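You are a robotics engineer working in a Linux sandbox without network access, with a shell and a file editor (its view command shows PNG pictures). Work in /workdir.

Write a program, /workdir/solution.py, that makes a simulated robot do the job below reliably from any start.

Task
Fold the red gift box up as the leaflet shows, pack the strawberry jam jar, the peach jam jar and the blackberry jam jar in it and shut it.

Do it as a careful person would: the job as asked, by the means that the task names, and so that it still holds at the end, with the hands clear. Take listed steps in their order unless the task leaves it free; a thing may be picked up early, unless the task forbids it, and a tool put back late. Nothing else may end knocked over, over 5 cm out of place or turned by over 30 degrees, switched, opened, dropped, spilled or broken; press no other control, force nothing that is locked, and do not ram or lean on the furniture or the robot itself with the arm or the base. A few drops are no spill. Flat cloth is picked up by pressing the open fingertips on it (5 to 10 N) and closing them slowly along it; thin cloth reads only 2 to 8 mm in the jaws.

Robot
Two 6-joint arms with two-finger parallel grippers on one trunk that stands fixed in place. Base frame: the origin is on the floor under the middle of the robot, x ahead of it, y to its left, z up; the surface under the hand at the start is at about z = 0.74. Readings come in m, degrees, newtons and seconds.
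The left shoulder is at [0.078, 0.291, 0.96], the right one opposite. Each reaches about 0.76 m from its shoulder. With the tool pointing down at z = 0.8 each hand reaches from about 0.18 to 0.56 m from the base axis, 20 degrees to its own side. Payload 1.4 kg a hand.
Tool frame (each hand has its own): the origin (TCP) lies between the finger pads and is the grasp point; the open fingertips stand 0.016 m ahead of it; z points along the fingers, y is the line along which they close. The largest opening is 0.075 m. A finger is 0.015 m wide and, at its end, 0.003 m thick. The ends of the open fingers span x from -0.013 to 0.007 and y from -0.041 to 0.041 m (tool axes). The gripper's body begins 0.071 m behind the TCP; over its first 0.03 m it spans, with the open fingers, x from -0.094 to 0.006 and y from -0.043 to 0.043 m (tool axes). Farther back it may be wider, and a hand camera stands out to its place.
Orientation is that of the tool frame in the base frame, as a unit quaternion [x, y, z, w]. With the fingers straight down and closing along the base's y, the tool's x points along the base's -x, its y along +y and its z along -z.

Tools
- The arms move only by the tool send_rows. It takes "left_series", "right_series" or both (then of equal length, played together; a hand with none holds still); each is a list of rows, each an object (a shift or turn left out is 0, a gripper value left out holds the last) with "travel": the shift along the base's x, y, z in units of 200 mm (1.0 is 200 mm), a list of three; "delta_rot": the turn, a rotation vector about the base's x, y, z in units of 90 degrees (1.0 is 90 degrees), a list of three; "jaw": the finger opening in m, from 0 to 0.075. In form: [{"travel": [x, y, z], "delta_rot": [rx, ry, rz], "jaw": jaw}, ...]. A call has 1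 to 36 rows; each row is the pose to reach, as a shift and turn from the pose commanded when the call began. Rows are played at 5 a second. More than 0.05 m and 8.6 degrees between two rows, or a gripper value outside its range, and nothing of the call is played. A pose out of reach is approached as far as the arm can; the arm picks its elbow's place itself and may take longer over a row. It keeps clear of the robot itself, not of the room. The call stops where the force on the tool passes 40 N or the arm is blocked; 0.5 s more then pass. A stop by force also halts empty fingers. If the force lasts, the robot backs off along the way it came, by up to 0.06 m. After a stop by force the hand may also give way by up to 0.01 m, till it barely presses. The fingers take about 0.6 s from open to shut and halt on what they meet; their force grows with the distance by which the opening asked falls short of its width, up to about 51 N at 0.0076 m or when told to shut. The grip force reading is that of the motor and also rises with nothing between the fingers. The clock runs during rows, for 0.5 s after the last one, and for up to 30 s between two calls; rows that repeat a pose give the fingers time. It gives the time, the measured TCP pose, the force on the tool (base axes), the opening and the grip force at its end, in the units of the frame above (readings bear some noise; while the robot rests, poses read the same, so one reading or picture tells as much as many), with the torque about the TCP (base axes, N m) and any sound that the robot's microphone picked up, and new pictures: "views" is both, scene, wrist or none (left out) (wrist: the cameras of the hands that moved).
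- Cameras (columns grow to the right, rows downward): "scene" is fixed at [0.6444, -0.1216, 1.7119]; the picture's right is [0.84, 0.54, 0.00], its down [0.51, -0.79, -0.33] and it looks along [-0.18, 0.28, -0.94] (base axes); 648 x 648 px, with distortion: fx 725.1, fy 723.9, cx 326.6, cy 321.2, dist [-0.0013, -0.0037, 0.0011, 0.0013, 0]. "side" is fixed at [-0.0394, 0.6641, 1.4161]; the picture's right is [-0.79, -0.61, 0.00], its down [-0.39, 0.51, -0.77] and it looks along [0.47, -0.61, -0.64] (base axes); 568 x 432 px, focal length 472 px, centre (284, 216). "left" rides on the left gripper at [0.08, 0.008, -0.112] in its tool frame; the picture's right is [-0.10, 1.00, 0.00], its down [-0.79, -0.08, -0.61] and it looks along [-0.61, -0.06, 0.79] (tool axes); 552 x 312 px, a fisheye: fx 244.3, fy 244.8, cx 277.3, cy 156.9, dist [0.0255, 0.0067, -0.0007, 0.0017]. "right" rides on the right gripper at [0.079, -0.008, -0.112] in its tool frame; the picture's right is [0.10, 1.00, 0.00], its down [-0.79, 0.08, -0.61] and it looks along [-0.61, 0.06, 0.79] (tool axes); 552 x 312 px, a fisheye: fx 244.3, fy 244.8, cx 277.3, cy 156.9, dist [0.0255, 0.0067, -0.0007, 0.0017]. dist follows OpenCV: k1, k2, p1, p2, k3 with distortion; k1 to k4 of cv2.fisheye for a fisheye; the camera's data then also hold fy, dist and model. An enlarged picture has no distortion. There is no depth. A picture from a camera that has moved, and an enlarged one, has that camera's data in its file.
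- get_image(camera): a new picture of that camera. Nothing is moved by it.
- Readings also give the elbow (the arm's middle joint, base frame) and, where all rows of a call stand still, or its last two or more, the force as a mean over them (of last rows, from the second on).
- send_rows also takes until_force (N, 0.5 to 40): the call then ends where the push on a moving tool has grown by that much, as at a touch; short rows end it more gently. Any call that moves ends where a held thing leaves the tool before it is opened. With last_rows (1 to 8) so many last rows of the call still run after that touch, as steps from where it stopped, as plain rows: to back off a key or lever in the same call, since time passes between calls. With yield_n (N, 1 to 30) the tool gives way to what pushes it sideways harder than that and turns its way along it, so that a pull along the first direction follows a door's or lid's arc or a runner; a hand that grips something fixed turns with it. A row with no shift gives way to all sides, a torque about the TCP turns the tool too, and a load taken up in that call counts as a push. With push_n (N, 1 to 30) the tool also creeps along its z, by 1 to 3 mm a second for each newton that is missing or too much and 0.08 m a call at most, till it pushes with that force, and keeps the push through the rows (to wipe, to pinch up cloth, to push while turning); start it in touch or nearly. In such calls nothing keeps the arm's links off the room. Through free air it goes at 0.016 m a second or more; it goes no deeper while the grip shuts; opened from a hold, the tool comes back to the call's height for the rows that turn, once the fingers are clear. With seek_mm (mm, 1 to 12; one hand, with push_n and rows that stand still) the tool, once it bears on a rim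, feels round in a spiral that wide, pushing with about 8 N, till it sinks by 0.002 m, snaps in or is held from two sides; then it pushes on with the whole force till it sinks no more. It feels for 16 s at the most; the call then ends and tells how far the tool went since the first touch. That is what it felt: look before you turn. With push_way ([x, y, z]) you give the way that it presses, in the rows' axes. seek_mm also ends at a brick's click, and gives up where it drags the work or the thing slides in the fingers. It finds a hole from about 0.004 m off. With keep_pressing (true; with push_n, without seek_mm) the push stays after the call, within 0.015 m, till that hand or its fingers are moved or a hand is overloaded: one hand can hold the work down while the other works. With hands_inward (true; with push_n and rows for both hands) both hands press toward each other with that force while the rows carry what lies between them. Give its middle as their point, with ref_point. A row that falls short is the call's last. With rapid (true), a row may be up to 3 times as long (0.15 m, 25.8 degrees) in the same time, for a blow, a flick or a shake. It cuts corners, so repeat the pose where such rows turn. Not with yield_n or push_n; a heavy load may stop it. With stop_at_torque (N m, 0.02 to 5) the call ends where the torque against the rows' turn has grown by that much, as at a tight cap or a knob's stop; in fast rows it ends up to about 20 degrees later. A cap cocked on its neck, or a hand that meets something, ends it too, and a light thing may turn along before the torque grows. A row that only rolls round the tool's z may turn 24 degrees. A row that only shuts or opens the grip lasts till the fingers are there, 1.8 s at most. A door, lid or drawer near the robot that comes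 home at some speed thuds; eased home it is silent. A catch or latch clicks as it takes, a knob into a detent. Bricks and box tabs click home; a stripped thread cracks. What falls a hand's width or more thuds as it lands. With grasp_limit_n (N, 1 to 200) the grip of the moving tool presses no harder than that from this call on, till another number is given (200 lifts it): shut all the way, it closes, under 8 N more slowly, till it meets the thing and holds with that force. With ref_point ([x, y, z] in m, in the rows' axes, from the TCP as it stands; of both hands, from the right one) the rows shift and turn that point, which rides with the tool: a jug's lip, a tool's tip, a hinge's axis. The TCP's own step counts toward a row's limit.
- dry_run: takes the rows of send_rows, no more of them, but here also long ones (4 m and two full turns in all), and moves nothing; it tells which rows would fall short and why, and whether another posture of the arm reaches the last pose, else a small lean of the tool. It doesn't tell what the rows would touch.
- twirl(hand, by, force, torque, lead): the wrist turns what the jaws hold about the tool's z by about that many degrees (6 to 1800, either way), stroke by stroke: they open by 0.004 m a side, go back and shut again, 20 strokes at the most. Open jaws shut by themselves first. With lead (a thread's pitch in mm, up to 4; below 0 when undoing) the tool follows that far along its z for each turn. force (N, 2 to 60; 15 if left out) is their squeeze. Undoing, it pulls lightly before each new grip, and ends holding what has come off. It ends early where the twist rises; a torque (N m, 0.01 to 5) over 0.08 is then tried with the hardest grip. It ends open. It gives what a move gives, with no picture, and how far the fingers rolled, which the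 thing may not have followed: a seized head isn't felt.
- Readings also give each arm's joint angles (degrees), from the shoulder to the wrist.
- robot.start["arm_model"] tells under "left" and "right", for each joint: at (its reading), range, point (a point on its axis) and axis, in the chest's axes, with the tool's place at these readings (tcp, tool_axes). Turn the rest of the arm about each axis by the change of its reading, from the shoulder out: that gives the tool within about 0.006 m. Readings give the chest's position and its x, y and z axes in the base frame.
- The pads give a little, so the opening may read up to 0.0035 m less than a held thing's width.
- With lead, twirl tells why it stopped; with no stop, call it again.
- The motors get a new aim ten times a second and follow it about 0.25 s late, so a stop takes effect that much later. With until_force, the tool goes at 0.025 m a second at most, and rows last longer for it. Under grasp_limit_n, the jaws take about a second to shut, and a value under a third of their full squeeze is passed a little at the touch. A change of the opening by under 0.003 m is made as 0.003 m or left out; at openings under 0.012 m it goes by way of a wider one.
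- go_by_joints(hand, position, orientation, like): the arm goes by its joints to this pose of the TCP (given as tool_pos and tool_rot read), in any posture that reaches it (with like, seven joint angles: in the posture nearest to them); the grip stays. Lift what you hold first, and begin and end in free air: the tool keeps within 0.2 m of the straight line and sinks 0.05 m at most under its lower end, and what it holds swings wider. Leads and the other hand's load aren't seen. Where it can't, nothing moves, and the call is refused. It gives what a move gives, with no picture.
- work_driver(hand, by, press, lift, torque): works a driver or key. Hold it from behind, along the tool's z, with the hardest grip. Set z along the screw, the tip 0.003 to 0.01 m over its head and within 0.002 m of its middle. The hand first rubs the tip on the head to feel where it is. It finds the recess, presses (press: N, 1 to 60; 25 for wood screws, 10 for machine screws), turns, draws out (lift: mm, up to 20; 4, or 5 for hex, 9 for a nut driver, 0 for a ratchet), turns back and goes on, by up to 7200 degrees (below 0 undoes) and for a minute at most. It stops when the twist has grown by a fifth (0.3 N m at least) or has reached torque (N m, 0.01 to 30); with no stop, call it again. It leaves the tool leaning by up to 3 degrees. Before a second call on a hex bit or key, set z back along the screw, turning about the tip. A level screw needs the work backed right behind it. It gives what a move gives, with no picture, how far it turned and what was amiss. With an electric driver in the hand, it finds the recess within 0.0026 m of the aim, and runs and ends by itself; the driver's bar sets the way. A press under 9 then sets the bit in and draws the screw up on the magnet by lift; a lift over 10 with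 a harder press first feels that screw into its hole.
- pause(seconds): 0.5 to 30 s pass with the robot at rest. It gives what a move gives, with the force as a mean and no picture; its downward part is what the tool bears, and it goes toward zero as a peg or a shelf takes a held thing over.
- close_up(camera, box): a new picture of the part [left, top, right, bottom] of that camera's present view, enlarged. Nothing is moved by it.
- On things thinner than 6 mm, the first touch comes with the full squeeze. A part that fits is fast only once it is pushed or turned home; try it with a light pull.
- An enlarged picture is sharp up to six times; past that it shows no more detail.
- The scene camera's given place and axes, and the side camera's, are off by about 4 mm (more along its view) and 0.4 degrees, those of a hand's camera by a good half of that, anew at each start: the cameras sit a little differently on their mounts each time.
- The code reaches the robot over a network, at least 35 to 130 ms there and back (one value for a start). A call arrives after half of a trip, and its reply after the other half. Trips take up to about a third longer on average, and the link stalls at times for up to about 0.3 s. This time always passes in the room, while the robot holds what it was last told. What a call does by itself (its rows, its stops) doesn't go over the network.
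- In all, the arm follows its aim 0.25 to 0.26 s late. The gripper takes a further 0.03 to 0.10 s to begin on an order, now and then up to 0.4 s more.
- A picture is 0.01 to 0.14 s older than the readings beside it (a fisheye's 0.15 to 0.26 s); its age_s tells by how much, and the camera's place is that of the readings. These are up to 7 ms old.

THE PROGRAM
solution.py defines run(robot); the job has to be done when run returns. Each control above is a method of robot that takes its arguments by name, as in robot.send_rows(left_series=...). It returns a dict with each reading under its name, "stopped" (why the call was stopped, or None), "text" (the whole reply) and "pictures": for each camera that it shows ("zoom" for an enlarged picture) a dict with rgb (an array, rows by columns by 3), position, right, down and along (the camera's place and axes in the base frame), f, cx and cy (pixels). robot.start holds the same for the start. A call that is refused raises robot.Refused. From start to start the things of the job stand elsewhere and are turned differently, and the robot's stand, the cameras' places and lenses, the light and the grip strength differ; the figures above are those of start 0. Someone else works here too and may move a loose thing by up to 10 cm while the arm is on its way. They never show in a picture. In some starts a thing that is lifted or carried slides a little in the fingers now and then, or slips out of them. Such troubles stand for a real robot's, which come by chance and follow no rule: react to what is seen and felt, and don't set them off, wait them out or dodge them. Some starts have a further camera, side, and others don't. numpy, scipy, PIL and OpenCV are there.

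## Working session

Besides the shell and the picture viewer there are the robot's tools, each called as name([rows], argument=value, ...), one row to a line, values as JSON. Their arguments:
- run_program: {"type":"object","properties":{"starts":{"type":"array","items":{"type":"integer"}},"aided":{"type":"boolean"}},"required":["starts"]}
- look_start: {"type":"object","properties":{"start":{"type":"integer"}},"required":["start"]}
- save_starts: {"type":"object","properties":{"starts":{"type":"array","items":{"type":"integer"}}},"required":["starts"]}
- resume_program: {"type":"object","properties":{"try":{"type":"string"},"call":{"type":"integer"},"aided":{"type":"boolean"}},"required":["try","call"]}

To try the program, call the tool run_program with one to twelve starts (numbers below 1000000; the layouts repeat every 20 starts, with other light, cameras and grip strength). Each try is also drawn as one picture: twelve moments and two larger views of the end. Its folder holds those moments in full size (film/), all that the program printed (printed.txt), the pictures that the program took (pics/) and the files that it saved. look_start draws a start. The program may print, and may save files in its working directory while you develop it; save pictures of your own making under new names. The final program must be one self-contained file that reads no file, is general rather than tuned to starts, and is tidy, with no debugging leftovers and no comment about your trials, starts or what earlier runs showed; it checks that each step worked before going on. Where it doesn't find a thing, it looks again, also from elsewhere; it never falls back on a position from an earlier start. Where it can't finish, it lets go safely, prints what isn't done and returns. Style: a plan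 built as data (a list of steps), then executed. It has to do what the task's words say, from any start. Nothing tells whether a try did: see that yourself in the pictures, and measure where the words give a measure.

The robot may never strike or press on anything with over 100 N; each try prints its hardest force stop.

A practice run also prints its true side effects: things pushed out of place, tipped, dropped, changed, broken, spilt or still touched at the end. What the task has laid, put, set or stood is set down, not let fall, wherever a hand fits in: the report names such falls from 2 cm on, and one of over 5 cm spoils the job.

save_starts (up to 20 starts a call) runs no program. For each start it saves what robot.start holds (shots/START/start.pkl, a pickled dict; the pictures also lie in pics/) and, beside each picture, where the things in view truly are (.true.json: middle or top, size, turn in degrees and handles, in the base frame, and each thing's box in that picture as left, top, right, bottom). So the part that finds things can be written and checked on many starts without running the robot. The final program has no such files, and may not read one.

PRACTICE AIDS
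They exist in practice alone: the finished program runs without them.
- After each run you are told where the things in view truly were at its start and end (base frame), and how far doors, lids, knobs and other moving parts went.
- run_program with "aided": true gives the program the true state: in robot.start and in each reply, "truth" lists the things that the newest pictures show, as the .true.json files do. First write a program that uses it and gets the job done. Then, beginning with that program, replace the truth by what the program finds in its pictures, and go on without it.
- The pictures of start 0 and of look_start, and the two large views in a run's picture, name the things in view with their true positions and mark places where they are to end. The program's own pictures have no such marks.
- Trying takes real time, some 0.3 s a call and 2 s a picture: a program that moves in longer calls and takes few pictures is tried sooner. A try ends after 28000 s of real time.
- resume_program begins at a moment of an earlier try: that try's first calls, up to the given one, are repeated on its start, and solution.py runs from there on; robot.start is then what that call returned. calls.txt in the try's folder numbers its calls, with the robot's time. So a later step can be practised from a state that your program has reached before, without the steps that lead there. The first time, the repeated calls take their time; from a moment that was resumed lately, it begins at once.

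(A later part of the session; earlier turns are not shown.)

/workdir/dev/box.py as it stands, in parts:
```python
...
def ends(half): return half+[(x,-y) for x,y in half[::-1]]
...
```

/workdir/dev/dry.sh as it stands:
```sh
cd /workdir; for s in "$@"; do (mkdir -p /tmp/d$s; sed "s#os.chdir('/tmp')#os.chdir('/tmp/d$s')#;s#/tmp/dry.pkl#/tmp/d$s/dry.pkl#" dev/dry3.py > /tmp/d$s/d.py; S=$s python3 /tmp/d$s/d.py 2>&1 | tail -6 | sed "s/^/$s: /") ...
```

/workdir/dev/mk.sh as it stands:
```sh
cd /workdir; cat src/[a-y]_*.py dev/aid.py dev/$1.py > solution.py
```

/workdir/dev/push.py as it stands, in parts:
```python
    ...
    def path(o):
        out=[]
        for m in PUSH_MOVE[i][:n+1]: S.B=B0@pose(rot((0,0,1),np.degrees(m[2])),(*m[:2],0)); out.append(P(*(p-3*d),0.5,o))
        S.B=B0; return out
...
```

```bash
cd /workdir; cat > dev/ends.py <<'E'
import sys, glob, os
from PIL import Image, ImageDraw
import numpy as np
runs=sorted(glob.glob(f'runs/{sys.argv[1]}_start*'))
o=Image.new('RGB',(1600,1200))
for k,r in enumerate(runs):
    z=sorted(glob.glob(r+'/pics/*_zoom.png'),key=lambda p:int(os.path.basename(p).split('_')[0]))[-1]
    im=Image.open(z).convert('RGB').resize((400,400),Image.LANCZOS)
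    ImageDraw.Draw(im).text((4,4),r[-3:],fill='yellow')
    o.paste(im,(400*(k%4),400*(k//4)))
o.save('/tmp/ends.png')
E
python dev/ends.py 103; sh dev/mk.sh x2; sh dev/dry.sh 7 9 2>&1 | tail -8; cat src/[a-y]_*.py > solution.py
```

```text
9: finished
9: 2work_through/lift_flap l {'room': 0}; 6work_through/take_jar r {'room': 0}; 
9: 1[381.224.-7.] 2[395.160.-24.] 3[374.225.-90.] 4[398.202.-89.] 5[385.100.-90.] 7[420.160.-80.]
9: sim 798 s, cpu 33 s
7: finished
7: 5park/travel l {'room': 0}; 6work_through/take_jar r {'room': 0}; 9park/travel l {'room': 0}; 
7: 1[370.221.-5.] 2[395.160.-24.] 3[374.225.-90.] 4[398.202.-89.] 5[385.100.-90.] 7[420.160.-80.]
7: sim 803 s, cpu 41 s
```

View /tmp/ends.png

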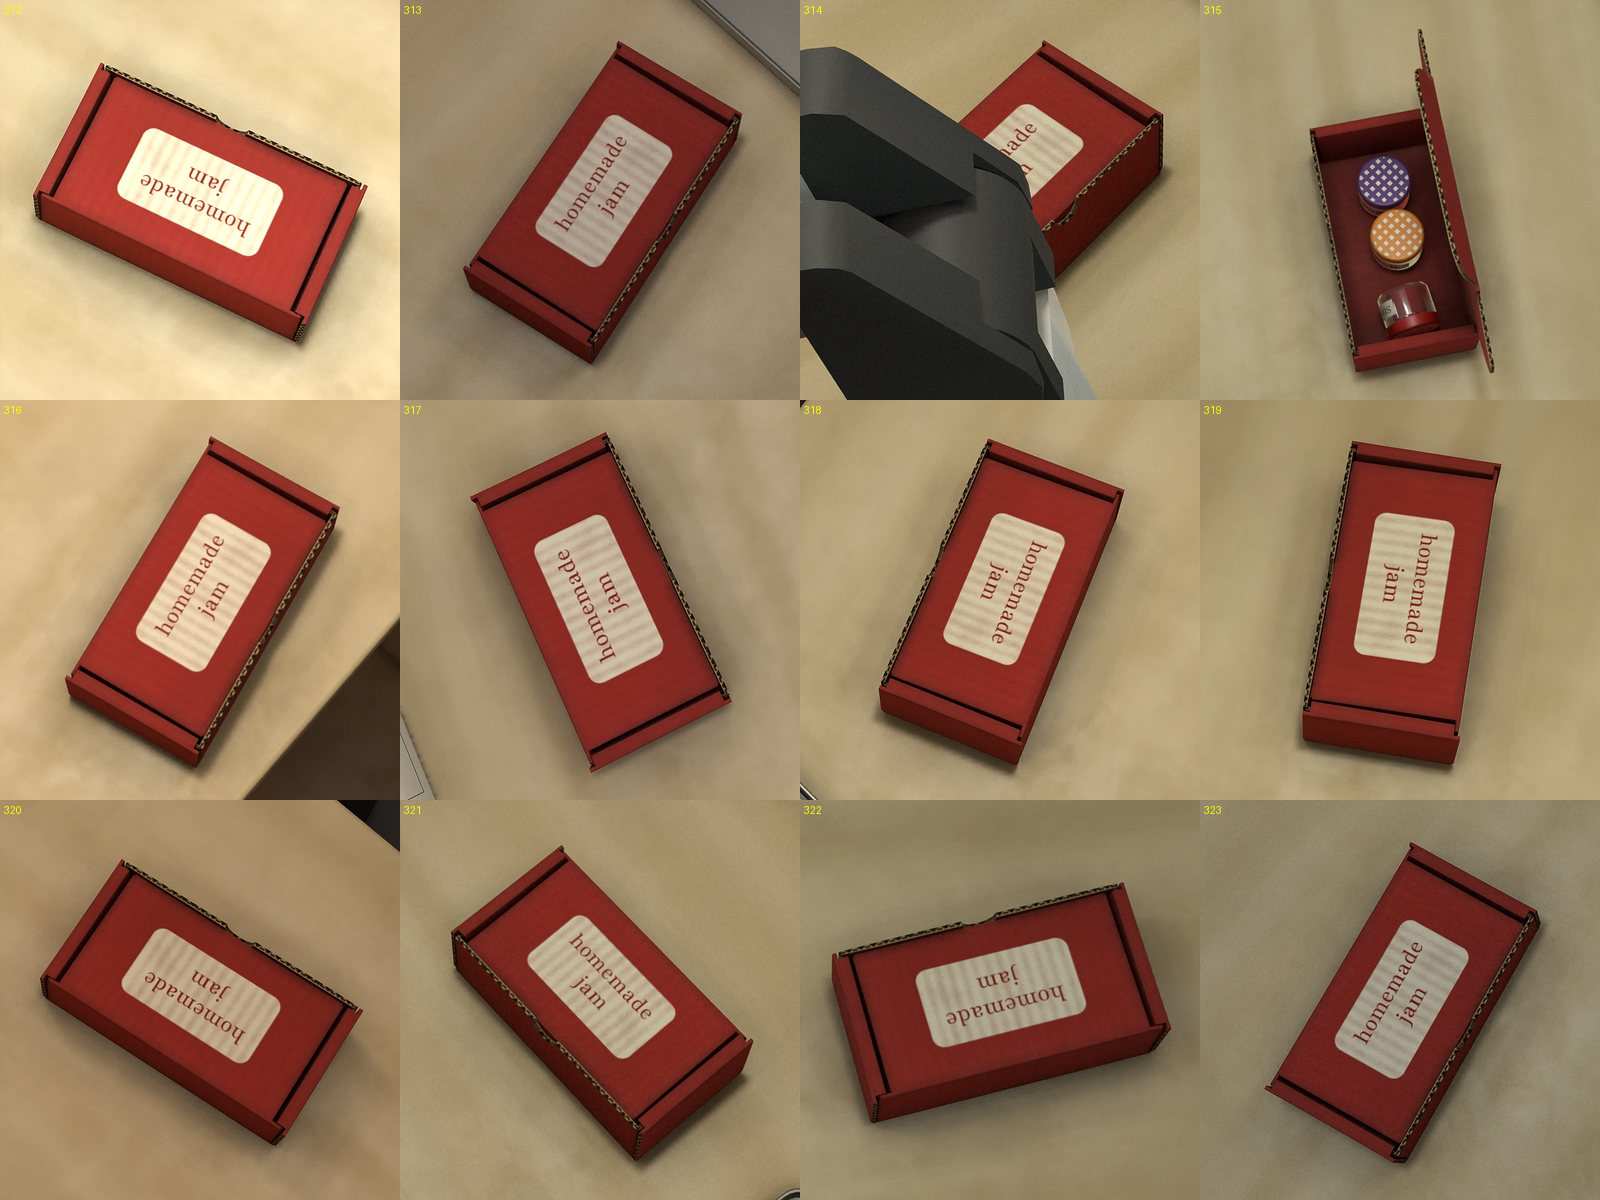

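```bash
cd /workdir; rm -rf /tmp/src104; cp -r src /tmp/src104; cp solution.py /tmp/solution104.py; diff /tmp/solution103.py solution.py | head -70
```

```text
701c701,702
<     warm, yellow = hues(cv2.GaussianBlur(rgb, (0, 0), 3))
---
>     colour = cv2.GaussianBlur(rgb, (0, 0), 3)
>     warm, yellow = hues(colour)
702a704
>     lit = colour[..., 1:].sum(2) > 24       # the grain on shaded card looks like dots
706c708
<     score = cv2.matchTemplate(dotted * hued, kernel.astype('f4'), cv2.TM_CCORR)
---
>     score = cv2.matchTemplate(dotted * hued * lit, kernel.astype('f4'), cv2.TM_CCORR)
1961a1964,1965
>         if is_packed(job, name):
>             return
1969a1974,1975
>             if is_packed(job, name):
>                 return
1992a1999,2007
> def free_slot(job, name):
>     """Where along the box a jar is to stand, and how far from there it comes down to keep clear of its neighbours."""
>     slot, others = SLOTS[name], [top[0] for top in job.packed.values()]
>     low = max((x + 45 for x in others if x < slot), default=-np.inf)
>     high = min((x - 45 for x in others if x > slot), default=np.inf)
>     x = np.clip(slot, low, high) if low < high else (low + high) / 2
>     return np.clip(x, -49, 49), 4 * (x < low + 30) - 4 * (x > high - 30)
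> 
> 
1996c2011
<     x = max(min([SLOTS[name], *(top[0] - 45 for top in job.packed.values() if top[0] > SLOTS[name])]), -49)
---
>     x, spare = free_slot(job, name)
2000c2015
<     aside = [Aim(aim.T, JAR_WEIGHT) for aim in into_box(x - 4 * bool(job.packed), 0, tilt)]
---
>     aside = [Aim(aim.T, JAR_WEIGHT) for aim in into_box(x + spare, 0, tilt)]
```

run_program(starts=[324,325,326,327,328,329,330,331,332,333,334,335])

```text
start 324: the program ran to its end; ended at 1142 s after 601 calls; force stops 0; side effects: none; picture: runs/104_start324/film.png
truly, at the start (base frame, m): red gift box middle [0.374, 0.302, 0.741], turned -106.0 degrees; strawberry jam jar middle [0.367, -0.11, 0.761], turned -78.0 degrees; red gift box inside top [0.378, 0.301, 0.743], turned -106.0 degrees; peach jam jar middle [0.44, -0.095, 0.761], turned -78.0 degrees; blackberry jam jar middle [0.514, -0.08, 0.761], turned -78.0 degrees; red gift box right front ear middle [0.274, 0.218, 0.741], turned to -0.0 degrees (shut 90.0, open 0.0); red gift box right outer wall middle [0.342, 0.186, 0.741], turned to -0.0 degrees (shut 90.0, open 0.0); red gift box front wall middle [0.301, 0.322, 0.741], turned to 0.0 degrees (shut 90.0, open 0.0); red gift box right wall top middle [0.333, 0.155, 0.741], turned to -0.0 degrees (shut 90.0, open 0.0); red gift box right inner wall middle [0.324, 0.125, 0.741], turned to -0.0 degrees (shut 90.0, open 0.0); red gift box right back ear middle [0.416, 0.178, 0.741], turned to 0.0 degrees (shut 90.0, open 0.0); red gift box back wall middle [0.447, 0.281, 0.741], turned to -0.0 degrees (shut 90.0, open 0.0); red gift box left front ear middle [0.331, 0.425, 0.741], turned to -0.0 degrees (shut 90.0, open 0.0); red gift box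 right lid wing middle [0.49, 0.165, 0.741], turned to 0.0 degrees (shut 90.0, open 0.0); red gift box left outer wall middle [0.406, 0.417, 0.741], turned to -0.0 degrees (shut 90.0, open 0.0); red gift box lid middle [0.518, 0.262, 0.741], turned to -0.0 degrees (shut 90.0, open 0.0)
truly, at the end (base frame, m): red gift box middle [0.454, 0.124, 0.741], turned -82.0 degrees; strawberry jam jar middle [0.461, 0.073, 0.76], turned -28.0 degrees; red gift box inside top [0.458, 0.124, 0.743], turned -82.0 degrees; peach jam jar middle [0.454, 0.122, 0.76], turned 4.0 degrees; blackberry jam jar middle [0.448, 0.17, 0.76], turned -25.0 degrees; red gift box left wall top middle [0.442, 0.211, 0.8], turned to 80.5 degrees (shut 90.0, open 0.0); red gift box left lid wing middle [0.465, 0.205, 0.841], turned to 90.7 degrees (shut 90.0, open 0.0); red gift box left front ear middle [0.416, 0.207, 0.769], turned to 89.4 degrees (shut 90.0, open 0.0); red gift box left outer wall middle [0.442, 0.214, 0.771], turned to 89.6 degrees (shut 90.0, open 0.0); red gift box left inner wall middle [0.443, 0.207, 0.772], turned to 98.7 degrees (shut 90.0, open 0.0)
truly, parts that move: red gift box right front ear turns from 90 (shut) to 0 (open) degrees: -0 at the start, -36.8 to 172 on the way, 89.4 at the end; red gift box right outer wall turns from 90 (shut) to 0 (open) degrees: -0 at the start, -0.1 to 90.6 on the way, 89.6 at the end; red gift box front wall turns from 90 (shut) to 0 (open) degrees: 0 at the start, 0 to 152.6 on the way, 89.2 at the end; red gift box right wall top turns from 90 (shut) to 0 (open) degrees: -0 at the start, -2.1 to 99.1 on the way, 81.6 at the end; red gift box right inner wall turns from 90 (shut) to 0 (open) degrees: -0 at the start, -0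 to 112.9 on the way, 97.6 at the end; red gift box right back ear turns from 90 (shut) to 0 (open) degrees: 0 at the start, -4 to 165.9 on the way, 89.4 at the end; red gift box back wall turns from 90 (shut) to 0 (open) degrees: -0 at the start, -0.1 to 137.8 on the way, 89.2 at the end; red gift box left front ear turns from 90 (shut) to 0 (open) degrees: -0 at the start, -36.8 to 172 on the way, 89.4 at the end
Could not tuck the lid in: something is in the way of the lid.
Could not tuck the lid in: out of the right arm's reach.
Could not tuck the lid in: out of the right arm's reach.
Could not tuck the lid in: out of the right arm's reach.
Could not tuck the lid in: out of the right arm's reach.
Not done: tuck the lid in; press the lid home; take the hands away and check the box.

start 325: the program ran to its end; ended at 961 s after 513 calls; force stops 0; side effects: none; picture: runs/104_start325/film.png
truly, at the start (base frame, m): red gift box middle [0.366, 0.132, 0.741], turned -64.0 degrees; strawberry jam jar middle [0.297, -0.133, 0.761], turned -98.0 degrees; red gift box inside top [0.37, 0.133, 0.743], turned -64.0 degrees; peach jam jar middle [0.371, -0.143, 0.761], turned -98.0 degrees; blackberry jam jar middle [0.445, -0.153, 0.761], turned -98.0 degrees; red gift box front wall middle [0.298, 0.099, 0.741], turned to 0.0 degrees (shut 90.0, open 0.0); red gift box left front ear middle [0.253, 0.197, 0.741], turned to -0.0 degrees (shut 90.0, open 0.0); red gift box right front ear middle [0.346, 0.003, 0.741], turned to -0.0 degrees (shut 90.0, open 0.0); red gift box left outer wall middle [0.314, 0.24, 0.741], turned to -0.0 degrees (shut 90.0, open 0.0); red gift box back wall middle [0.434, 0.164, 0.741], turned to -0.0 degrees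 (shut 90.0, open 0.0); tasting jar tray middle [0.371, -0.143, 0.746], turned -98.0 degrees; red gift box right outer wall middle [0.418, 0.023, 0.741], turned to -0.0 degrees (shut 90.0, open 0.0); red gift box left wall top middle [0.3, 0.269, 0.741], turned to -0.0 degrees (shut 90.0, open 0.0); red gift box left back ear middle [0.386, 0.261, 0.741], turned to 0.0 degrees (shut 90.0, open 0.0); red gift box right wall top middle [0.432, -0.006, 0.741], turned to -0.0 degrees (shut 90.0, open 0.0); red gift box right back ear middle [0.479, 0.067, 0.741], turned to 0.0 degrees (shut 90.0, open 0.0)
truly, at the end (base frame, m): red gift box middle [0.401, 0.151, 0.741], turned -78.0 degrees; strawberry jam jar middle [0.413, 0.1, 0.76], turned -45.0 degrees; red gift box inside top [0.405, 0.151, 0.743], turned -78.0 degrees; peach jam jar middle [0.404, 0.148, 0.76], turned -41.0 degrees; blackberry jam jar middle [0.394, 0.194, 0.76], turned -41.0 degrees; red gift box left wall top middle [0.382, 0.236, 0.8], turned to 81.8 degrees (shut 90.0, open 0.0); red gift box left front ear middle [0.356, 0.23, 0.769], turned to 89.4 degrees (shut 90.0, open 0.0); red gift box left outer wall middle [0.381, 0.239, 0.771], turned to 89.6 degrees (shut 90.0, open 0.0); red gift box left inner wall middle [0.383, 0.232, 0.772], turned to 97.4 degrees (shut 90.0, open 0.0); red gift box left lid wing middle [0.385, 0.228, 0.776], turned to 90.2 degrees (shut 90.0, open 0.0); red gift box left back ear middle [0.407, 0.242, 0.768], turned to 89.4 degrees (shut 90.0, open 0.0); washing basket middle [0.6, -0.41, 0.79], turned -90.0 degrees; green t-shirt middle [0.603, -0.401, 0.776], its own corners (two of the hem, then the upper outer ends) [[0.524, -0.405, 0.745], [0.596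, -0.397, 0.745], [0.652, -0.499, 0.745], [0.548, -0.324, 0.745]], the middle of its top edge [0.687, -0.424, 0.749], 20% lying open
truly, parts that move: red gift box front wall turns from 90 (shut) to 0 (open) degrees: 0 at the start, 0 to 152.5 on the way, 89.1 at the end; red gift box left front ear turns from 90 (shut) to 0 (open) degrees: -0 at the start, -38.9 to 172 on the way, 89.4 at the end; red gift box right front ear turns from 90 (shut) to 0 (open) degrees: -0 at the start, -38.9 to 172 on the way, 89.4 at the end; red gift box left outer wall turns from 90 (shut) to 0 (open) degrees: -0 at the start, -0.2 to 90.8 on the way, 89.6 at the end; red gift box back wall turns from 90 (shut) to 0 (open) degrees: -0 at the start, -0.1 to 137.8 on the way, 91.3 at the end; red gift box right outer wall turns from 90 (shut) to 0 (open) degrees: -0 at the start, -0.2 to 90.6 on the way, 89.6 at the end; red gift box left wall top turns from 90 (shut) to 0 (open) degrees: -0 at the start, -2.3 to 97.4 on the way, 81.8 at the end; red gift box left back ear turns from 90 (shut) to 0 (open) degrees: 0 at the start, -1.3 to 164.3 on the way, 89.4 at the end
The box is folded, packed and shut.

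start 326: the program ran to its end; ended at 953 s after 513 calls; force stops 0; side effects: none; picture: runs/104_start326/film.png
truly, at the start (base frame, m): red gift box middle [0.411, 0.183, 0.741], turned -36.0 degrees; strawberry jam jar middle [0.396, -0.1, 0.761], turned -83.0 degrees; red gift box inside top [0.413, 0.186, 0.743], turned -36.0 degrees; peach jam jar middle [0.47, -0.091, 0.761], turned -83.0 degrees; blackberry jam jar middle [0.545, -0.083, 0.761], turned -83.0 degrees; red gift box left front ear middle [0.28, 0.187, 0.741], turned to -0.0 degrees (shut 90.0, open 0.0); red gift box front wall middle [0.366, 0.122, 0.741], turned to 0.0 degrees (shut 90.0, open 0.0); red gift box left outer wall middle [0.314, 0.254, 0.741], turned to -0.0 degrees (shut 90.0, open 0.0); red gift box left wall top middle [0.288, 0.273, 0.741], turned to -0.0 degrees (shut 90.0, open 0.0); red gift box left inner wall middle [0.263, 0.292, 0.741], turned to -0.0 degrees (shut 90.0, open 0.0); red gift box right front ear middle [0.453, 0.059, 0.741], turned to -0.0 degrees (shut 90.0, open 0.0); red gift box left back ear middle [0.368, 0.306, 0.741], turned to 0.0 degrees (shut 90.0, open 0.0); red gift box back wall middle [0.456, 0.244, 0.741], turned to -0.0 degrees (shut 90.0, open 0.0); red gift box right outer wall middle [0.507, 0.111, 0.741], turned to -0.0 degrees (shut 90.0, open 0.0); red gift box right wall top middle [0.533, 0.092, 0.741], turned to -0.0 degrees (shut 90.0, open 0.0); red gift box right back ear middle [0.541, 0.178, 0.741], turned to 0.0 degrees (shut 90.0, open 0.0)
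truly, at the end (base frame, m): red gift box middle [0.386, 0.095, 0.741], turned -88.0 degrees; strawberry jam jar middle [0.387, 0.05, 0.76], turned -57.0 degrees; red gift box inside top [0.39, 0.096, 0.743], turned -88.0 degrees; peach jam jar middle [0.386, 0.097, 0.76], turned -97.0 degrees; blackberry jam jar middle [0.583, -0.109, 0.764], turned -174.0 degrees; red gift box left lid wing middle [0.43, 0.197, 0.844], turned to -1.3 degrees (shut 90.0, open 0.0); red gift box left wall top middle [0.383, 0.183, 0.8], turned to 84.3 degrees (shut 90.0, open 0.0); red gift box left front ear middle [0.356, 0.182, 0.769], turned to 89.4 degrees (shut 90.0, open 0.0); red gift box left outer wall middle [0.383, 0.186, 0.771], turned to 89.5 degrees (shut 90.0, open 0.0); red gift box left inner wall middle [0.383, 0.179, 0.772], turned to 94.9 degrees (shut 90.0, open 0.0); red gift box left back ear middle [0.409, 0.184, 0.769], turned to 89.4 degrees (shut 90.0, open 0.0)
truly, parts that move: red gift box left front ear turns from 90 (shut) to 0 (open) degrees: -0 at the start, -39.3 to 172 on the way, 89.4 at the end; red gift box front wall turns from 90 (shut) to 0 (open) degrees: 0 at the start, -0.1 to 153.1 on the way, 89.4 at the end; red gift box left outer wall turns from 90 (shut) to 0 (open) degrees: -0 at the start, -0.3 to 90.6 on the way, 89.5 at the end; red gift box left wall top turns from 90 (shut) to 0 (open) degrees: -0 at the start, -1.9 to 99 on the way, 84.3 at the end; red gift box left inner wall turns from 90 (shut) to 0 (open) degrees: -0 at the start, -0 to 110.4 on the way, 94.9 at the end; red gift box right front ear turns from 90 (shut) to 0 (open) degrees: -0 at the start, -39.3 to 172 on the way, 89.4 at the end; red gift box left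 back ear turns from 90 (shut) to 0 (open) degrees: 0 at the start, -1.3 to 166.8 on the way, 89.4 at the end; red gift box back wall turns from 90 (shut) to 0 (open) degrees: -0 at the start, -0.1 to 138 on the way, 89.4 at the end
Could not stand the blackberry jam jar in the box: the box is not as it was left.
Could not take the blackberry jam jar: the blackberry jam jar is not in sight.
Could not take the blackberry jam jar: the blackberry jam jar is not in sight.
Could not take the blackberry jam jar: the blackberry jam jar is not in sight.
Could not take the blackberry jam jar: the blackberry jam jar is not in sight.
Not done: take the blackberry jam jar; stand the blackberry jam jar in the box; fold the right lid wing; fold the left lid wing; tuck the lid in; press the lid home; take the hands away and check the box.

start 327: the program ran to its end; ended at 1069 s after 548 calls; force stops 0; side effects: none; picture: runs/104_start327/film.png
truly, at the start (base frame, m): red gift box middle [0.313, 0.168, 0.741], turned -142.0 degrees; strawberry jam jar middle [0.318, -0.261, 0.761], turned -91.0 degrees; red gift box inside top [0.315, 0.165, 0.743], turned -142.0 degrees; peach jam jar middle [0.393, -0.263, 0.761], turned -91.0 degrees; blackberry jam jar middle [0.468, -0.264, 0.761], turned -91.0 degrees; red gift box back wall middle [0.359, 0.108, 0.741], turned to -0.0 degrees (shut 90.0, open 0.0); red gift box right back ear middle [0.273, 0.044, 0.741], turned to 0.0 degrees (shut 90.0, open 0.0); red gift box right outer wall middle [0.218, 0.095, 0.741], turned to -0.0 degrees (shut 90.0, open 0.0); red gift box lid middle [0.404, 0.05, 0.741], turned to -0.0 degrees (shut 90.0, open 0.0); red gift box right lid wing middle [0.325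, -0.011, 0.741], turned to 0.0 degrees (shut 90.0, open 0.0); red gift box right wall top middle [0.192, 0.075, 0.741], turned to -0.0 degrees (shut 90.0, open 0.0); red gift box front wall middle [0.267, 0.227, 0.741], turned to 0.0 degrees (shut 90.0, open 0.0); red gift box right front ear middle [0.183, 0.161, 0.741], turned to -0.0 degrees (shut 90.0, open 0.0); red gift box right inner wall middle [0.168, 0.056, 0.741], turned to -0.0 degrees (shut 90.0, open 0.0); red gift box left back ear middle [0.443, 0.175, 0.741], turned to 0.0 degrees (shut 90.0, open 0.0); red gift box tuck flap middle [0.447, -0.006, 0.741], turned to -0.0 degrees (shut 90.0, open 0.0)
truly, at the end (base frame, m): red gift box middle [0.412, 0.142, 0.741], turned -79.0 degrees; strawberry jam jar middle [0.421, 0.095, 0.76], turned -37.0 degrees; red gift box inside top [0.416, 0.143, 0.743], turned -79.0 degrees; peach jam jar middle [0.411, 0.143, 0.76], turned -36.0 degrees; red gift box left wall top middle [0.395, 0.228, 0.8], turned to 81.3 degrees (shut 90.0, open 0.0); tasting jar tray middle [0.393, -0.263, 0.746], turned -91.0 degrees; red gift box left front ear middle [0.368, 0.223, 0.769], turned to 89.4 degrees (shut 90.0, open 0.0); red gift box left outer wall middle [0.394, 0.231, 0.771], turned to 89.6 degrees (shut 90.0, open 0.0); red gift box left inner wall middle [0.395, 0.224, 0.772], turned to 97.9 degrees (shut 90.0, open 0.0); red gift box left lid wing middle [0.398, 0.22, 0.776], turned to 90.3 degrees (shut 90.0, open 0.0); red gift box left back ear middle [0.42, 0.233, 0.768], turned to 89.4 degrees (shut 90.0, open 0.0); washing basket middle [0.6, -0.51, 0.79], turned -90.0 degrees; green t-shirt middle [0.603, -0.501, 0.776], its own corners (two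 of the hem, then the upper outer ends) [[0.524, -0.505, 0.745], [0.596, -0.497, 0.745], [0.652, -0.599, 0.745], [0.548, -0.424, 0.745]], the middle of its top edge [0.687, -0.524, 0.749], 20% lying open
truly, parts that move: red gift box back wall turns from 90 (shut) to 0 (open) degrees: -0 at the start, -0.1 to 139 on the way, 91.3 at the end; red gift box right back ear turns from 90 (shut) to 0 (open) degrees: 0 at the start, -5.4 to 163 on the way, 89.4 at the end; red gift box right outer wall turns from 90 (shut) to 0 (open) degrees: -0 at the start, -0.3 to 90.5 on the way, 89.6 at the end; red gift box lid turns from 90 (shut) to 0 (open) degrees: -0 at the start, -0.1 to 91.5 on the way, 91.5 at the end; red gift box right lid wing turns from 90 (shut) to 0 (open) degrees: 0 at the start, 0 to 172 on the way, 90.1 at the end; red gift box right wall top turns from 90 (shut) to 0 (open) degrees: -0 at the start, -2.7 to 99 on the way, 81.7 at the end; red gift box front wall turns from 90 (shut) to 0 (open) degrees: 0 at the start, -0.1 to 152.8 on the way, 89.1 at the end; red gift box right front ear turns from 90 (shut) to 0 (open) degrees: -0 at the start, -38.5 to 172 on the way, 89.4 at the end
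The box is folded, packed and shut.

start 328: the program ran to its end; ended at 965 s after 489 calls; force stops 0; side effects: none; picture: runs/104_start328/film.png
truly, at the start (base frame, m): red gift box middle [0.329, 0.253, 0.741], turned -86.0 degrees; strawberry jam jar middle [0.373, -0.076, 0.761], turned -91.0 degrees; red gift box inside top [0.333, 0.254, 0.743], turned -86.0 degrees; peach jam jar middle [0.448, -0.078, 0.761], turned -91.0 degrees; blackberry jam jar middle [0.523, -0.079, 0.761], turned -91.0 degrees; red gift box front wall middle [0.254, 0.248, 0.741], turned to 0.0 degrees (shut 90.0, open 0.0); red gift box back wall middle [0.404, 0.259, 0.741], turned to -0.0 degrees (shut 90.0, open 0.0); red gift box right outer wall middle [0.337, 0.134, 0.741], turned to -0.0 degrees (shut 90.0, open 0.0); red gift box right front ear middle [0.262, 0.141, 0.741], turned to -0.0 degrees (shut 90.0, open 0.0); red gift box right back ear middle [0.41, 0.151, 0.741], turned to 0.0 degrees (shut 90.0, open 0.0); tasting jar tray middle [0.448, -0.078, 0.746], turned -91.0 degrees; red gift box right wall top middle [0.339, 0.101, 0.741], turned to -0.0 degrees (shut 90.0, open 0.0); red gift box left outer wall middle [0.32, 0.373, 0.741], turned to -0.0 degrees (shut 90.0, open 0.0); red gift box left front ear middle [0.247, 0.356, 0.741], turned to -0.0 degrees (shut 90.0, open 0.0); red gift box left back ear middle [0.395, 0.366, 0.741], turned to 0.0 degrees (shut 90.0, open 0.0); red gift box lid middle [0.478, 0.264, 0.741], turned to -0.0 degrees (shut 90.0, open 0.0)
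truly, at the end (base frame, m): red gift box middle [0.406, 0.152, 0.741], turned -77.0 degrees; red gift box inside top [0.409, 0.153, 0.743], turned -77.0 degrees; peach jam jar middle [0.407, 0.151, 0.76], turned -20.0 degrees; blackberry jam jar middle [0.397, 0.2, 0.76], turned -34.0 degrees; red gift box left wall top middle [0.387, 0.237, 0.8], turned to 81.4 degrees (shut 90.0, open 0.0); red gift box left front ear middle [0.36, 0.231, 0.769], turned to 89.4 degrees (shut 90.0, open 0.0); red gift box left outer wall middle [0.386, 0.24, 0.771], turned to 89.6 degrees (shut 90.0, open 0.0); red gift box left inner wall middle [0.387, 0.234, 0.772], turned to 97.8 degrees (shut 90.0, open 0.0); red gift box left lid wing middle [0.39, 0.229, 0.776], turned to 90.4 degrees (shut 90.0, open 0.0); red gift box left back ear middle [0.412, 0.243, 0.768], turned to 89.4 degrees (shut 90.0, open 0.0)
truly, parts that move: red gift box front wall turns from 90 (shut) to 0 (open) degrees: 0 at the start, 0 to 151.8 on the way, 89.1 at the end; red gift box back wall turns from 90 (shut) to 0 (open) degrees: -0 at the start, -0.2 to 138.6 on the way, 91.3 at the end; red gift box right outer wall turns from 90 (shut) to 0 (open) degrees: -0 at the start, -0.2 to 90.5 on the way, 89.6 at the end; red gift box right front ear turns from 90 (shut) to 0 (open) degrees: -0 at the start, -36.5 to 172 on the way, 89.4 at the end; red gift box right back ear turns from 90 (shut) to 0 (open) degrees: 0 at the start, -4.9 to 164.9 on the way, 89.4 at the end; red gift box right wall top turns from 90 (shut) to 0 (open) degrees: -0 at the start, -1.8 to 98.2 on the way, 82.9 at the end; red gift box left outer wall turns from 90 (shut) to 0 (open) degrees: -0 at the start, -0.2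 to 90.8 on the way, 89.6 at the end; red gift box left front ear turns from 90 (shut) to 0 (open) degrees: -0 at the start, -36.5 to 172 on the way, 89.4 at the end
The box is folded, packed and shut.

start 329: the program ran to its end; ended at 1022 s after 526 calls; force stops 0; side effects: none; picture: runs/104_start329/film.png
truly, at the start (base frame, m): red gift box middle [0.36, 0.082, 0.741], turned -97.0 degrees; strawberry jam jar middle [0.297, -0.247, 0.761], turned -89.0 degrees; red gift box inside top [0.364, 0.081, 0.743], turned -97.0 degrees; peach jam jar middle [0.372, -0.246, 0.761], turned -89.0 degrees; blackberry jam jar middle [0.447, -0.246, 0.761], turned -89.0 degrees; tasting jar tray middle [0.372, -0.246, 0.746], turned -89.0 degrees; red gift box right inner wall middle [0.338, -0.101, 0.741], turned to -0.0 degrees (shut 90.0, open 0.0); red gift box right front ear middle [0.274, -0.016, 0.741], turned to -0.0 degrees (shut 90.0, open 0.0); red gift box front wall middle [0.285, 0.091, 0.741], turned to 0.0 degrees (shut 90.0, open 0.0); red gift box right wall top middle [0.341, -0.069, 0.741], turned to -0.0 degrees (shut 90.0, open 0.0); red gift box right outer wall middle [0.345, -0.037, 0.741], turned to -0.0 degrees (shut 90.0, open 0.0); red gift box right back ear middle [0.42, -0.034, 0.741], turned to 0.0 degrees (shut 90.0, open 0.0); red gift box back wall middle [0.435, 0.073, 0.741], turned to -0.0 degrees (shut 90.0, open 0.0); red gift box left front ear middle [0.3, 0.198, 0.741], turned to -0.0 degrees (shut 90.0, open 0.0); red gift box left outer wall middle [0.375, 0.201, 0.741], turned to -0.0 degrees (shut 90.0, open 0.0); red gift box right lid wing middle [0.496, -0.036, 0.741], turned to 0.0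 degrees (shut 90.0, open 0.0)
truly, at the end (base frame, m): red gift box middle [0.414, 0.16, 0.741], turned -80.0 degrees; strawberry jam jar middle [0.42, 0.115, 0.76], turned -41.0 degrees; peach jam jar middle [0.413, 0.16, 0.76], turned -37.0 degrees; blackberry jam jar middle [0.405, 0.205, 0.76], turned -37.0 degrees; red gift box left wall top middle [0.399, 0.246, 0.8], turned to 81.1 degrees (shut 90.0, open 0.0); red gift box left front ear middle [0.372, 0.241, 0.769], turned to 89.4 degrees (shut 90.0, open 0.0); red gift box left outer wall middle [0.398, 0.249, 0.771], turned to 89.6 degrees (shut 90.0, open 0.0); red gift box left inner wall middle [0.399, 0.242, 0.772], turned to 98.1 degrees (shut 90.0, open 0.0); red gift box left lid wing middle [0.402, 0.238, 0.776], turned to 90.4 degrees (shut 90.0, open 0.0); tasting jar tray middle [0.372, -0.246, 0.746], turned -89.0 degrees; red gift box left back ear middle [0.424, 0.251, 0.768], turned to 89.4 degrees (shut 90.0, open 0.0); washing basket middle [0.6, -0.51, 0.79], turned -90.0 degrees; green t-shirt middle [0.603, -0.501, 0.776], its own corners (two of the hem, then the upper outer ends) [[0.524, -0.505, 0.745], [0.596, -0.497, 0.745], [0.652, -0.599, 0.745], [0.548, -0.424, 0.745]], the middle of its top edge [0.687, -0.524, 0.749], 20% lying open
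truly, parts that move: red gift box right inner wall turns from 90 (shut) to 0 (open) degrees: -0 at the start, -0 to 110.5 on the way, 97.6 at the end; red gift box right front ear turns from 90 (shut) to 0 (open) degrees: -0 at the start, -33.7 to 172 on the way, 89.4 at the end; red gift box front wall turns from 90 (shut) to 0 (open) degrees: 0 at the start, 0 to 151.3 on the way, 89.1 at the end; red gift box right wall top turns from 90 (shut) to 0 (open) degrees: -0 at the start, -1.8 to 99 on the way, 81.7 at the end; red gift box right outer wall turns from 90 (shut) to 0 (open) degrees: -0 at the start, -0.2 to 90.5 on the way, 89.6 at the end; red gift box right back ear turns from 90 (shut) to 0 (open) degrees: 0 at the start, -5.1 to 163.4 on the way, 89.4 at the end; red gift box back wall turns from 90 (shut) to 0 (open) degrees: -0 at the start, -0.1 to 138.8 on the way, 91.3 at the end; red gift box left front ear turns from 90 (shut) to 0 (open) degrees: -0 at the start, -33.7 to 172 on the way, 89.4 at the end
The box is folded, packed and shut.

start 330: the program ran to its end; ended at 961 s after 497 calls; force stops 0; side effects: none; picture: runs/104_start330/film.png
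truly, at the start (base frame, m): red gift box middle [0.349, 0.135, 0.741], turned -94.0 degrees; strawberry jam jar middle [0.284, -0.252, 0.761], turned -77.0 degrees; red gift box inside top [0.353, 0.135, 0.743], turned -94.0 degrees; peach jam jar middle [0.357, -0.235, 0.761], turned -77.0 degrees; blackberry jam jar middle [0.43, -0.218, 0.761], turned -77.0 degrees; red gift box right front ear middle [0.268, 0.033, 0.741], turned to -0.0 degrees (shut 90.0, open 0.0); tasting jar tray middle [0.357, -0.235, 0.746], turned -77.0 degrees; red gift box right outer wall middle [0.341, 0.015, 0.741], turned to -0.0 degrees (shut 90.0, open 0.0); red gift box right wall top middle [0.338, -0.017, 0.741], turned to -0.0 degrees (shut 90.0, open 0.0); red gift box front wall middle [0.274, 0.14, 0.741], turned to 0.0 degrees (shut 90.0, open 0.0); red gift box right inner wall middle [0.336, -0.049, 0.741], turned to -0.0 degrees (shut 90.0, open 0.0); red gift box right back ear middle [0.415, 0.022, 0.741], turned to 0.0 degrees (shut 90.0, open 0.0); red gift box back wall middle [0.425, 0.13, 0.741], turned to -0.0 degrees (shut 90.0, open 0.0); red gift box left front ear middle [0.283, 0.247, 0.741], turned to -0.0 degrees (shut 90.0, open 0.0); red gift box right lid wing middle [0.491, 0.024, 0.741], turned to 0.0 degrees (shut 90.0, open 0.0); red gift box left outer wall middle [0.358, 0.255, 0.741], turned to -0.0 degrees (shut 90.0, open 0.0)
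truly, at the end (base frame, m): red gift box middle [0.421, 0.148, 0.741], turned -78.0 degrees; strawberry jam jar middle [0.43, 0.102, 0.76], turned -38.0 degrees; red gift box inside top [0.425, 0.149, 0.743], turned -78.0 degrees; peach jam jar middle [0.423, 0.15, 0.76], turned -20.0 degrees; blackberry jam jar middle [0.411, 0.198, 0.76], turned -22.0 degrees; red gift box left wall top middle [0.402, 0.234, 0.8], turned to 83.1 degrees (shut 90.0, open 0.0); tasting jar tray middle [0.357, -0.235, 0.746], turned -77.0 degrees; red gift box left front ear middle [0.376, 0.228, 0.769], turned to 89.4 degrees (shut 90.0, open 0.0); red gift box left outer wall middle [0.402, 0.237, 0.771], turned to 89.6 degrees (shut 90.0, open 0.0); red gift box left inner wall middle [0.403, 0.23, 0.772], turned to 96.1 degrees (shut 90.0, open 0.0); red gift box left lid wing middle [0.406, 0.226, 0.776], turned to 90.5 degrees (shut 90.0, open 0.0); red gift box left back ear middle [0.427, 0.24, 0.768], turned to 89.4 degrees (shut 90.0, open 0.0); washing basket middle [0.6, -0.51, 0.79], turned -90.0 degrees; green t-shirt middle [0.603, -0.501, 0.776], its own corners (two of the hem, then the upper outer ends) [[0.524, -0.505, 0.745], [0.596, -0.497, 0.745], [0.652, -0.599, 0.745], [0.548, -0.424, 0.745]], the middle of its top edge [0.687, -0.524, 0.749], 20% lying open
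truly, parts that move: red gift box right front ear turns from 90 (shut) to 0 (open) degrees: -0 at the start, -37.9 to 172 on the way, 89.4 at the end; red gift box right outer wall turns from 90 (shut) to 0 (open) degrees: -0 at the start, -0.2 to 90.6 on the way, 89.6 at the end; red gift box right wall top turns from 90 (shut) to 0 (open) degrees: -0 at the start, -1.5 to 99.1 on the way, 81 at the end; red gift box front wall turns from 90 (shut) to 0 (open) degrees: 0 at the start, -0.1 to 152.2 on the way, 89.1 at the end; red gift box right inner wall turns from 90 (shut) to 0 (open) degrees: -0 at the start, -0 to 118 on the way, 98.2 at the end; red gift box right back ear turns from 90 (shut) to 0 (open) degrees: 0 at the start, -5.2 to 163.7 on the way, 89.4 at the end; red gift box back wall turns from 90 (shut) to 0 (open) degrees: -0 at the start, -0.1 to 138.8 on the way, 91.3 at the end; red gift box left front ear turns from 90 (shut) to 0 (open) degrees: -0 at the start, -37.9 to 172 on the way, 89.4 at the end
The box is folded, packed and shut.

start 331: the program ran to its end; ended at 1042 s after 541 calls; force stops 0; side effects: none; picture: runs/104_start331/film.png
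truly, at the start (base frame, m): red gift box middle [0.285, 0.156, 0.741], turned -94.0 degrees; strawberry jam jar middle [0.234, -0.225, 0.761], turned -99.0 degrees; red gift box inside top [0.289, 0.156, 0.743], turned -94.0 degrees; peach jam jar middle [0.308, -0.237, 0.761], turned -99.0 degrees; blackberry jam jar middle [0.382, -0.249, 0.761], turned -99.0 degrees; red gift box right outer wall middle [0.276, 0.036, 0.741], turned to -0.0 degrees (shut 90.0, open 0.0); red gift box right front ear middle [0.203, 0.054, 0.741], turned to -0.0 degrees (shut 90.0, open 0.0); red gift box right wall top middle [0.273, 0.004, 0.741], turned to -0.0 degrees (shut 90.0, open 0.0); red gift box front wall middle [0.21, 0.162, 0.741], turned to 0.0 degrees (shut 90.0, open 0.0); red gift box right back ear middle [0.35, 0.043, 0.741], turned to 0.0 degrees (shut 90.0, open 0.0); red gift box back wall middle [0.36, 0.15, 0.741], turned to -0.0 degrees (shut 90.0, open 0.0); red gift box right inner wall middle [0.271, -0.027, 0.741], turned to -0.0 degrees (shut 90.0, open 0.0); tasting jar tray middle [0.308, -0.237, 0.746], turned -99.0 degrees; red gift box right lid wing middle [0.426, 0.045, 0.741], turned to 0.0 degrees (shut 90.0, open 0.0); red gift box lid middle [0.434, 0.145, 0.741], turned to -0.0 degrees (shut 90.0, open 0.0); red gift box left front ear middle [0.219, 0.269, 0.741], turned to -0.0 degrees (shut 90.0, open 0.0)
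truly, at the end (base frame, m): red gift box middle [0.414, 0.146, 0.741], turned -79.0 degrees; strawberry jam jar middle [0.426, 0.099, 0.76], turned -91.0 degrees; red gift box inside top [0.418, 0.146, 0.743], turned -79.0 degrees; peach jam jar middle [0.416, 0.144, 0.76], turned -43.0 degrees; blackberry jam jar middle [0.406, 0.193, 0.76], turned -43.0 degrees; washing basket middle [0.55, -0.51, 0.79], turned -90.0 degrees; green t-shirt middle [0.553, -0.501, 0.776], its own corners (two of the hem, then the upper outer ends) [[0.474, -0.505, 0.745], [0.546, -0.497, 0.745], [0.602, -0.599, 0.745], [0.498, -0.424, 0.745]], the middle of its top edge [0.637, -0.524, 0.749], 20% lying open; tasting jar tray middle [0.308, -0.237, 0.746], turned -99.0 degrees; red gift box left wall top middle [0.397, 0.232, 0.8], turned to 82.2 degrees (shut 90.0, open 0.0); red gift box left front ear middle [0.371, 0.227, 0.769], turned to 89.4 degrees (shut 90.0, open 0.0); red gift box left outer wall middle [0.397, 0.235, 0.771], turned to 89.6 degrees (shut 90.0, open 0.0); red gift box left inner wall middle [0.398, 0.228, 0.772], turned to 97.1 degrees (shut 90.0, open 0.0); red gift box left lid wing middle [0.401, 0.223, 0.776], turned to 92.4 degrees (shut 90.0, open 0.0); red gift box left back ear middle [0.423, 0.237, 0.768], turned to 89.4 degrees (shut 90.0, open 0.0)
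truly, parts that move: red gift box right outer wall turns from 90 (shut) to 0 (open) degrees: -0 at the start, -0.2 to 90.5 on the way, 89.6 at the end; red gift box right front ear turns from 90 (shut) to 0 (open) degrees: -0 at the start, -36.8 to 172 on the way, 89.4 at the end; red gift box right wall top turns from 90 (shut) to 0 (open) degrees: -0 at the start, -3.2 to 98.7 on the way, 81.5 at the end; red gift box front wall turns from 90 (shut) to 0 (open) degrees: 0 at the start, -0.1 to 151.9 on the way, 89.1 at the end; red gift box right back ear turns from 90 (shut) to 0 (open) degrees: 0 at the start, -3.6 to 164.3 on the way, 89.4 at the end; red gift box back wall turns from 90 (shut) to 0 (open) degrees: -0 at the start, -0.1 to 137.4 on the way, 91.3 at the end; red gift box right inner wall turns from 90 (shut) to 0 (open) degrees: -0 at the start, -0 to 111.4 on the way, 97.7 at the end; red gift box right lid wing turns from 90 (shut) to 0 (open) degrees: 0 at the start, 0 to 172 on the way, 92.8 at the end
The box is folded, packed and shut.

start 332: the program ran to its end; ended at 1061 s after 553 calls; force stops 0; side effects: none; picture: runs/104_start332/film.png
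truly, at the start (base frame, m): red gift box middle [0.316, 0.144, 0.741], turned -98.0 degrees; strawberry jam jar middle [0.293, -0.234, 0.761], turned -97.0 degrees; red gift box inside top [0.319, 0.144, 0.743], turned -98.0 degrees; peach jam jar middle [0.367, -0.243, 0.761], turned -97.0 degrees; blackberry jam jar middle [0.442, -0.252, 0.761], turned -97.0 degrees; tasting jar tray middle [0.367, -0.243, 0.746], turned -97.0 degrees; red gift box right outer wall middle [0.298, 0.026, 0.741], turned to -0.0 degrees (shut 90.0, open 0.0); red gift box right back ear middle [0.373, 0.027, 0.741], turned to 0.0 degrees (shut 90.0, open 0.0); red gift box back wall middle [0.39, 0.133, 0.741], turned to -0.0 degrees (shut 90.0, open 0.0); red gift box right wall top middle [0.293, -0.006, 0.741], turned to -0.0 degrees (shut 90.0, open 0.0); red gift box right front ear middle [0.227, 0.049, 0.741], turned to -0.0 degrees (shut 90.0, open 0.0); red gift box front wall middle [0.241, 0.155, 0.741], turned to 0.0 degrees (shut 90.0, open 0.0); red gift box right inner wall middle [0.289, -0.038, 0.741], turned to -0.0 degrees (shut 90.0, open 0.0); red gift box right lid wing middle [0.448, 0.023, 0.741], turned to 0.0 degrees (shut 90.0, open 0.0); red gift box lid middle [0.463, 0.122, 0.741], turned to -0.0 degrees (shut 90.0, open 0.0); red gift box left back ear middle [0.404, 0.24, 0.741], turned to 0.0 degrees (shut 90.0, open 0.0)
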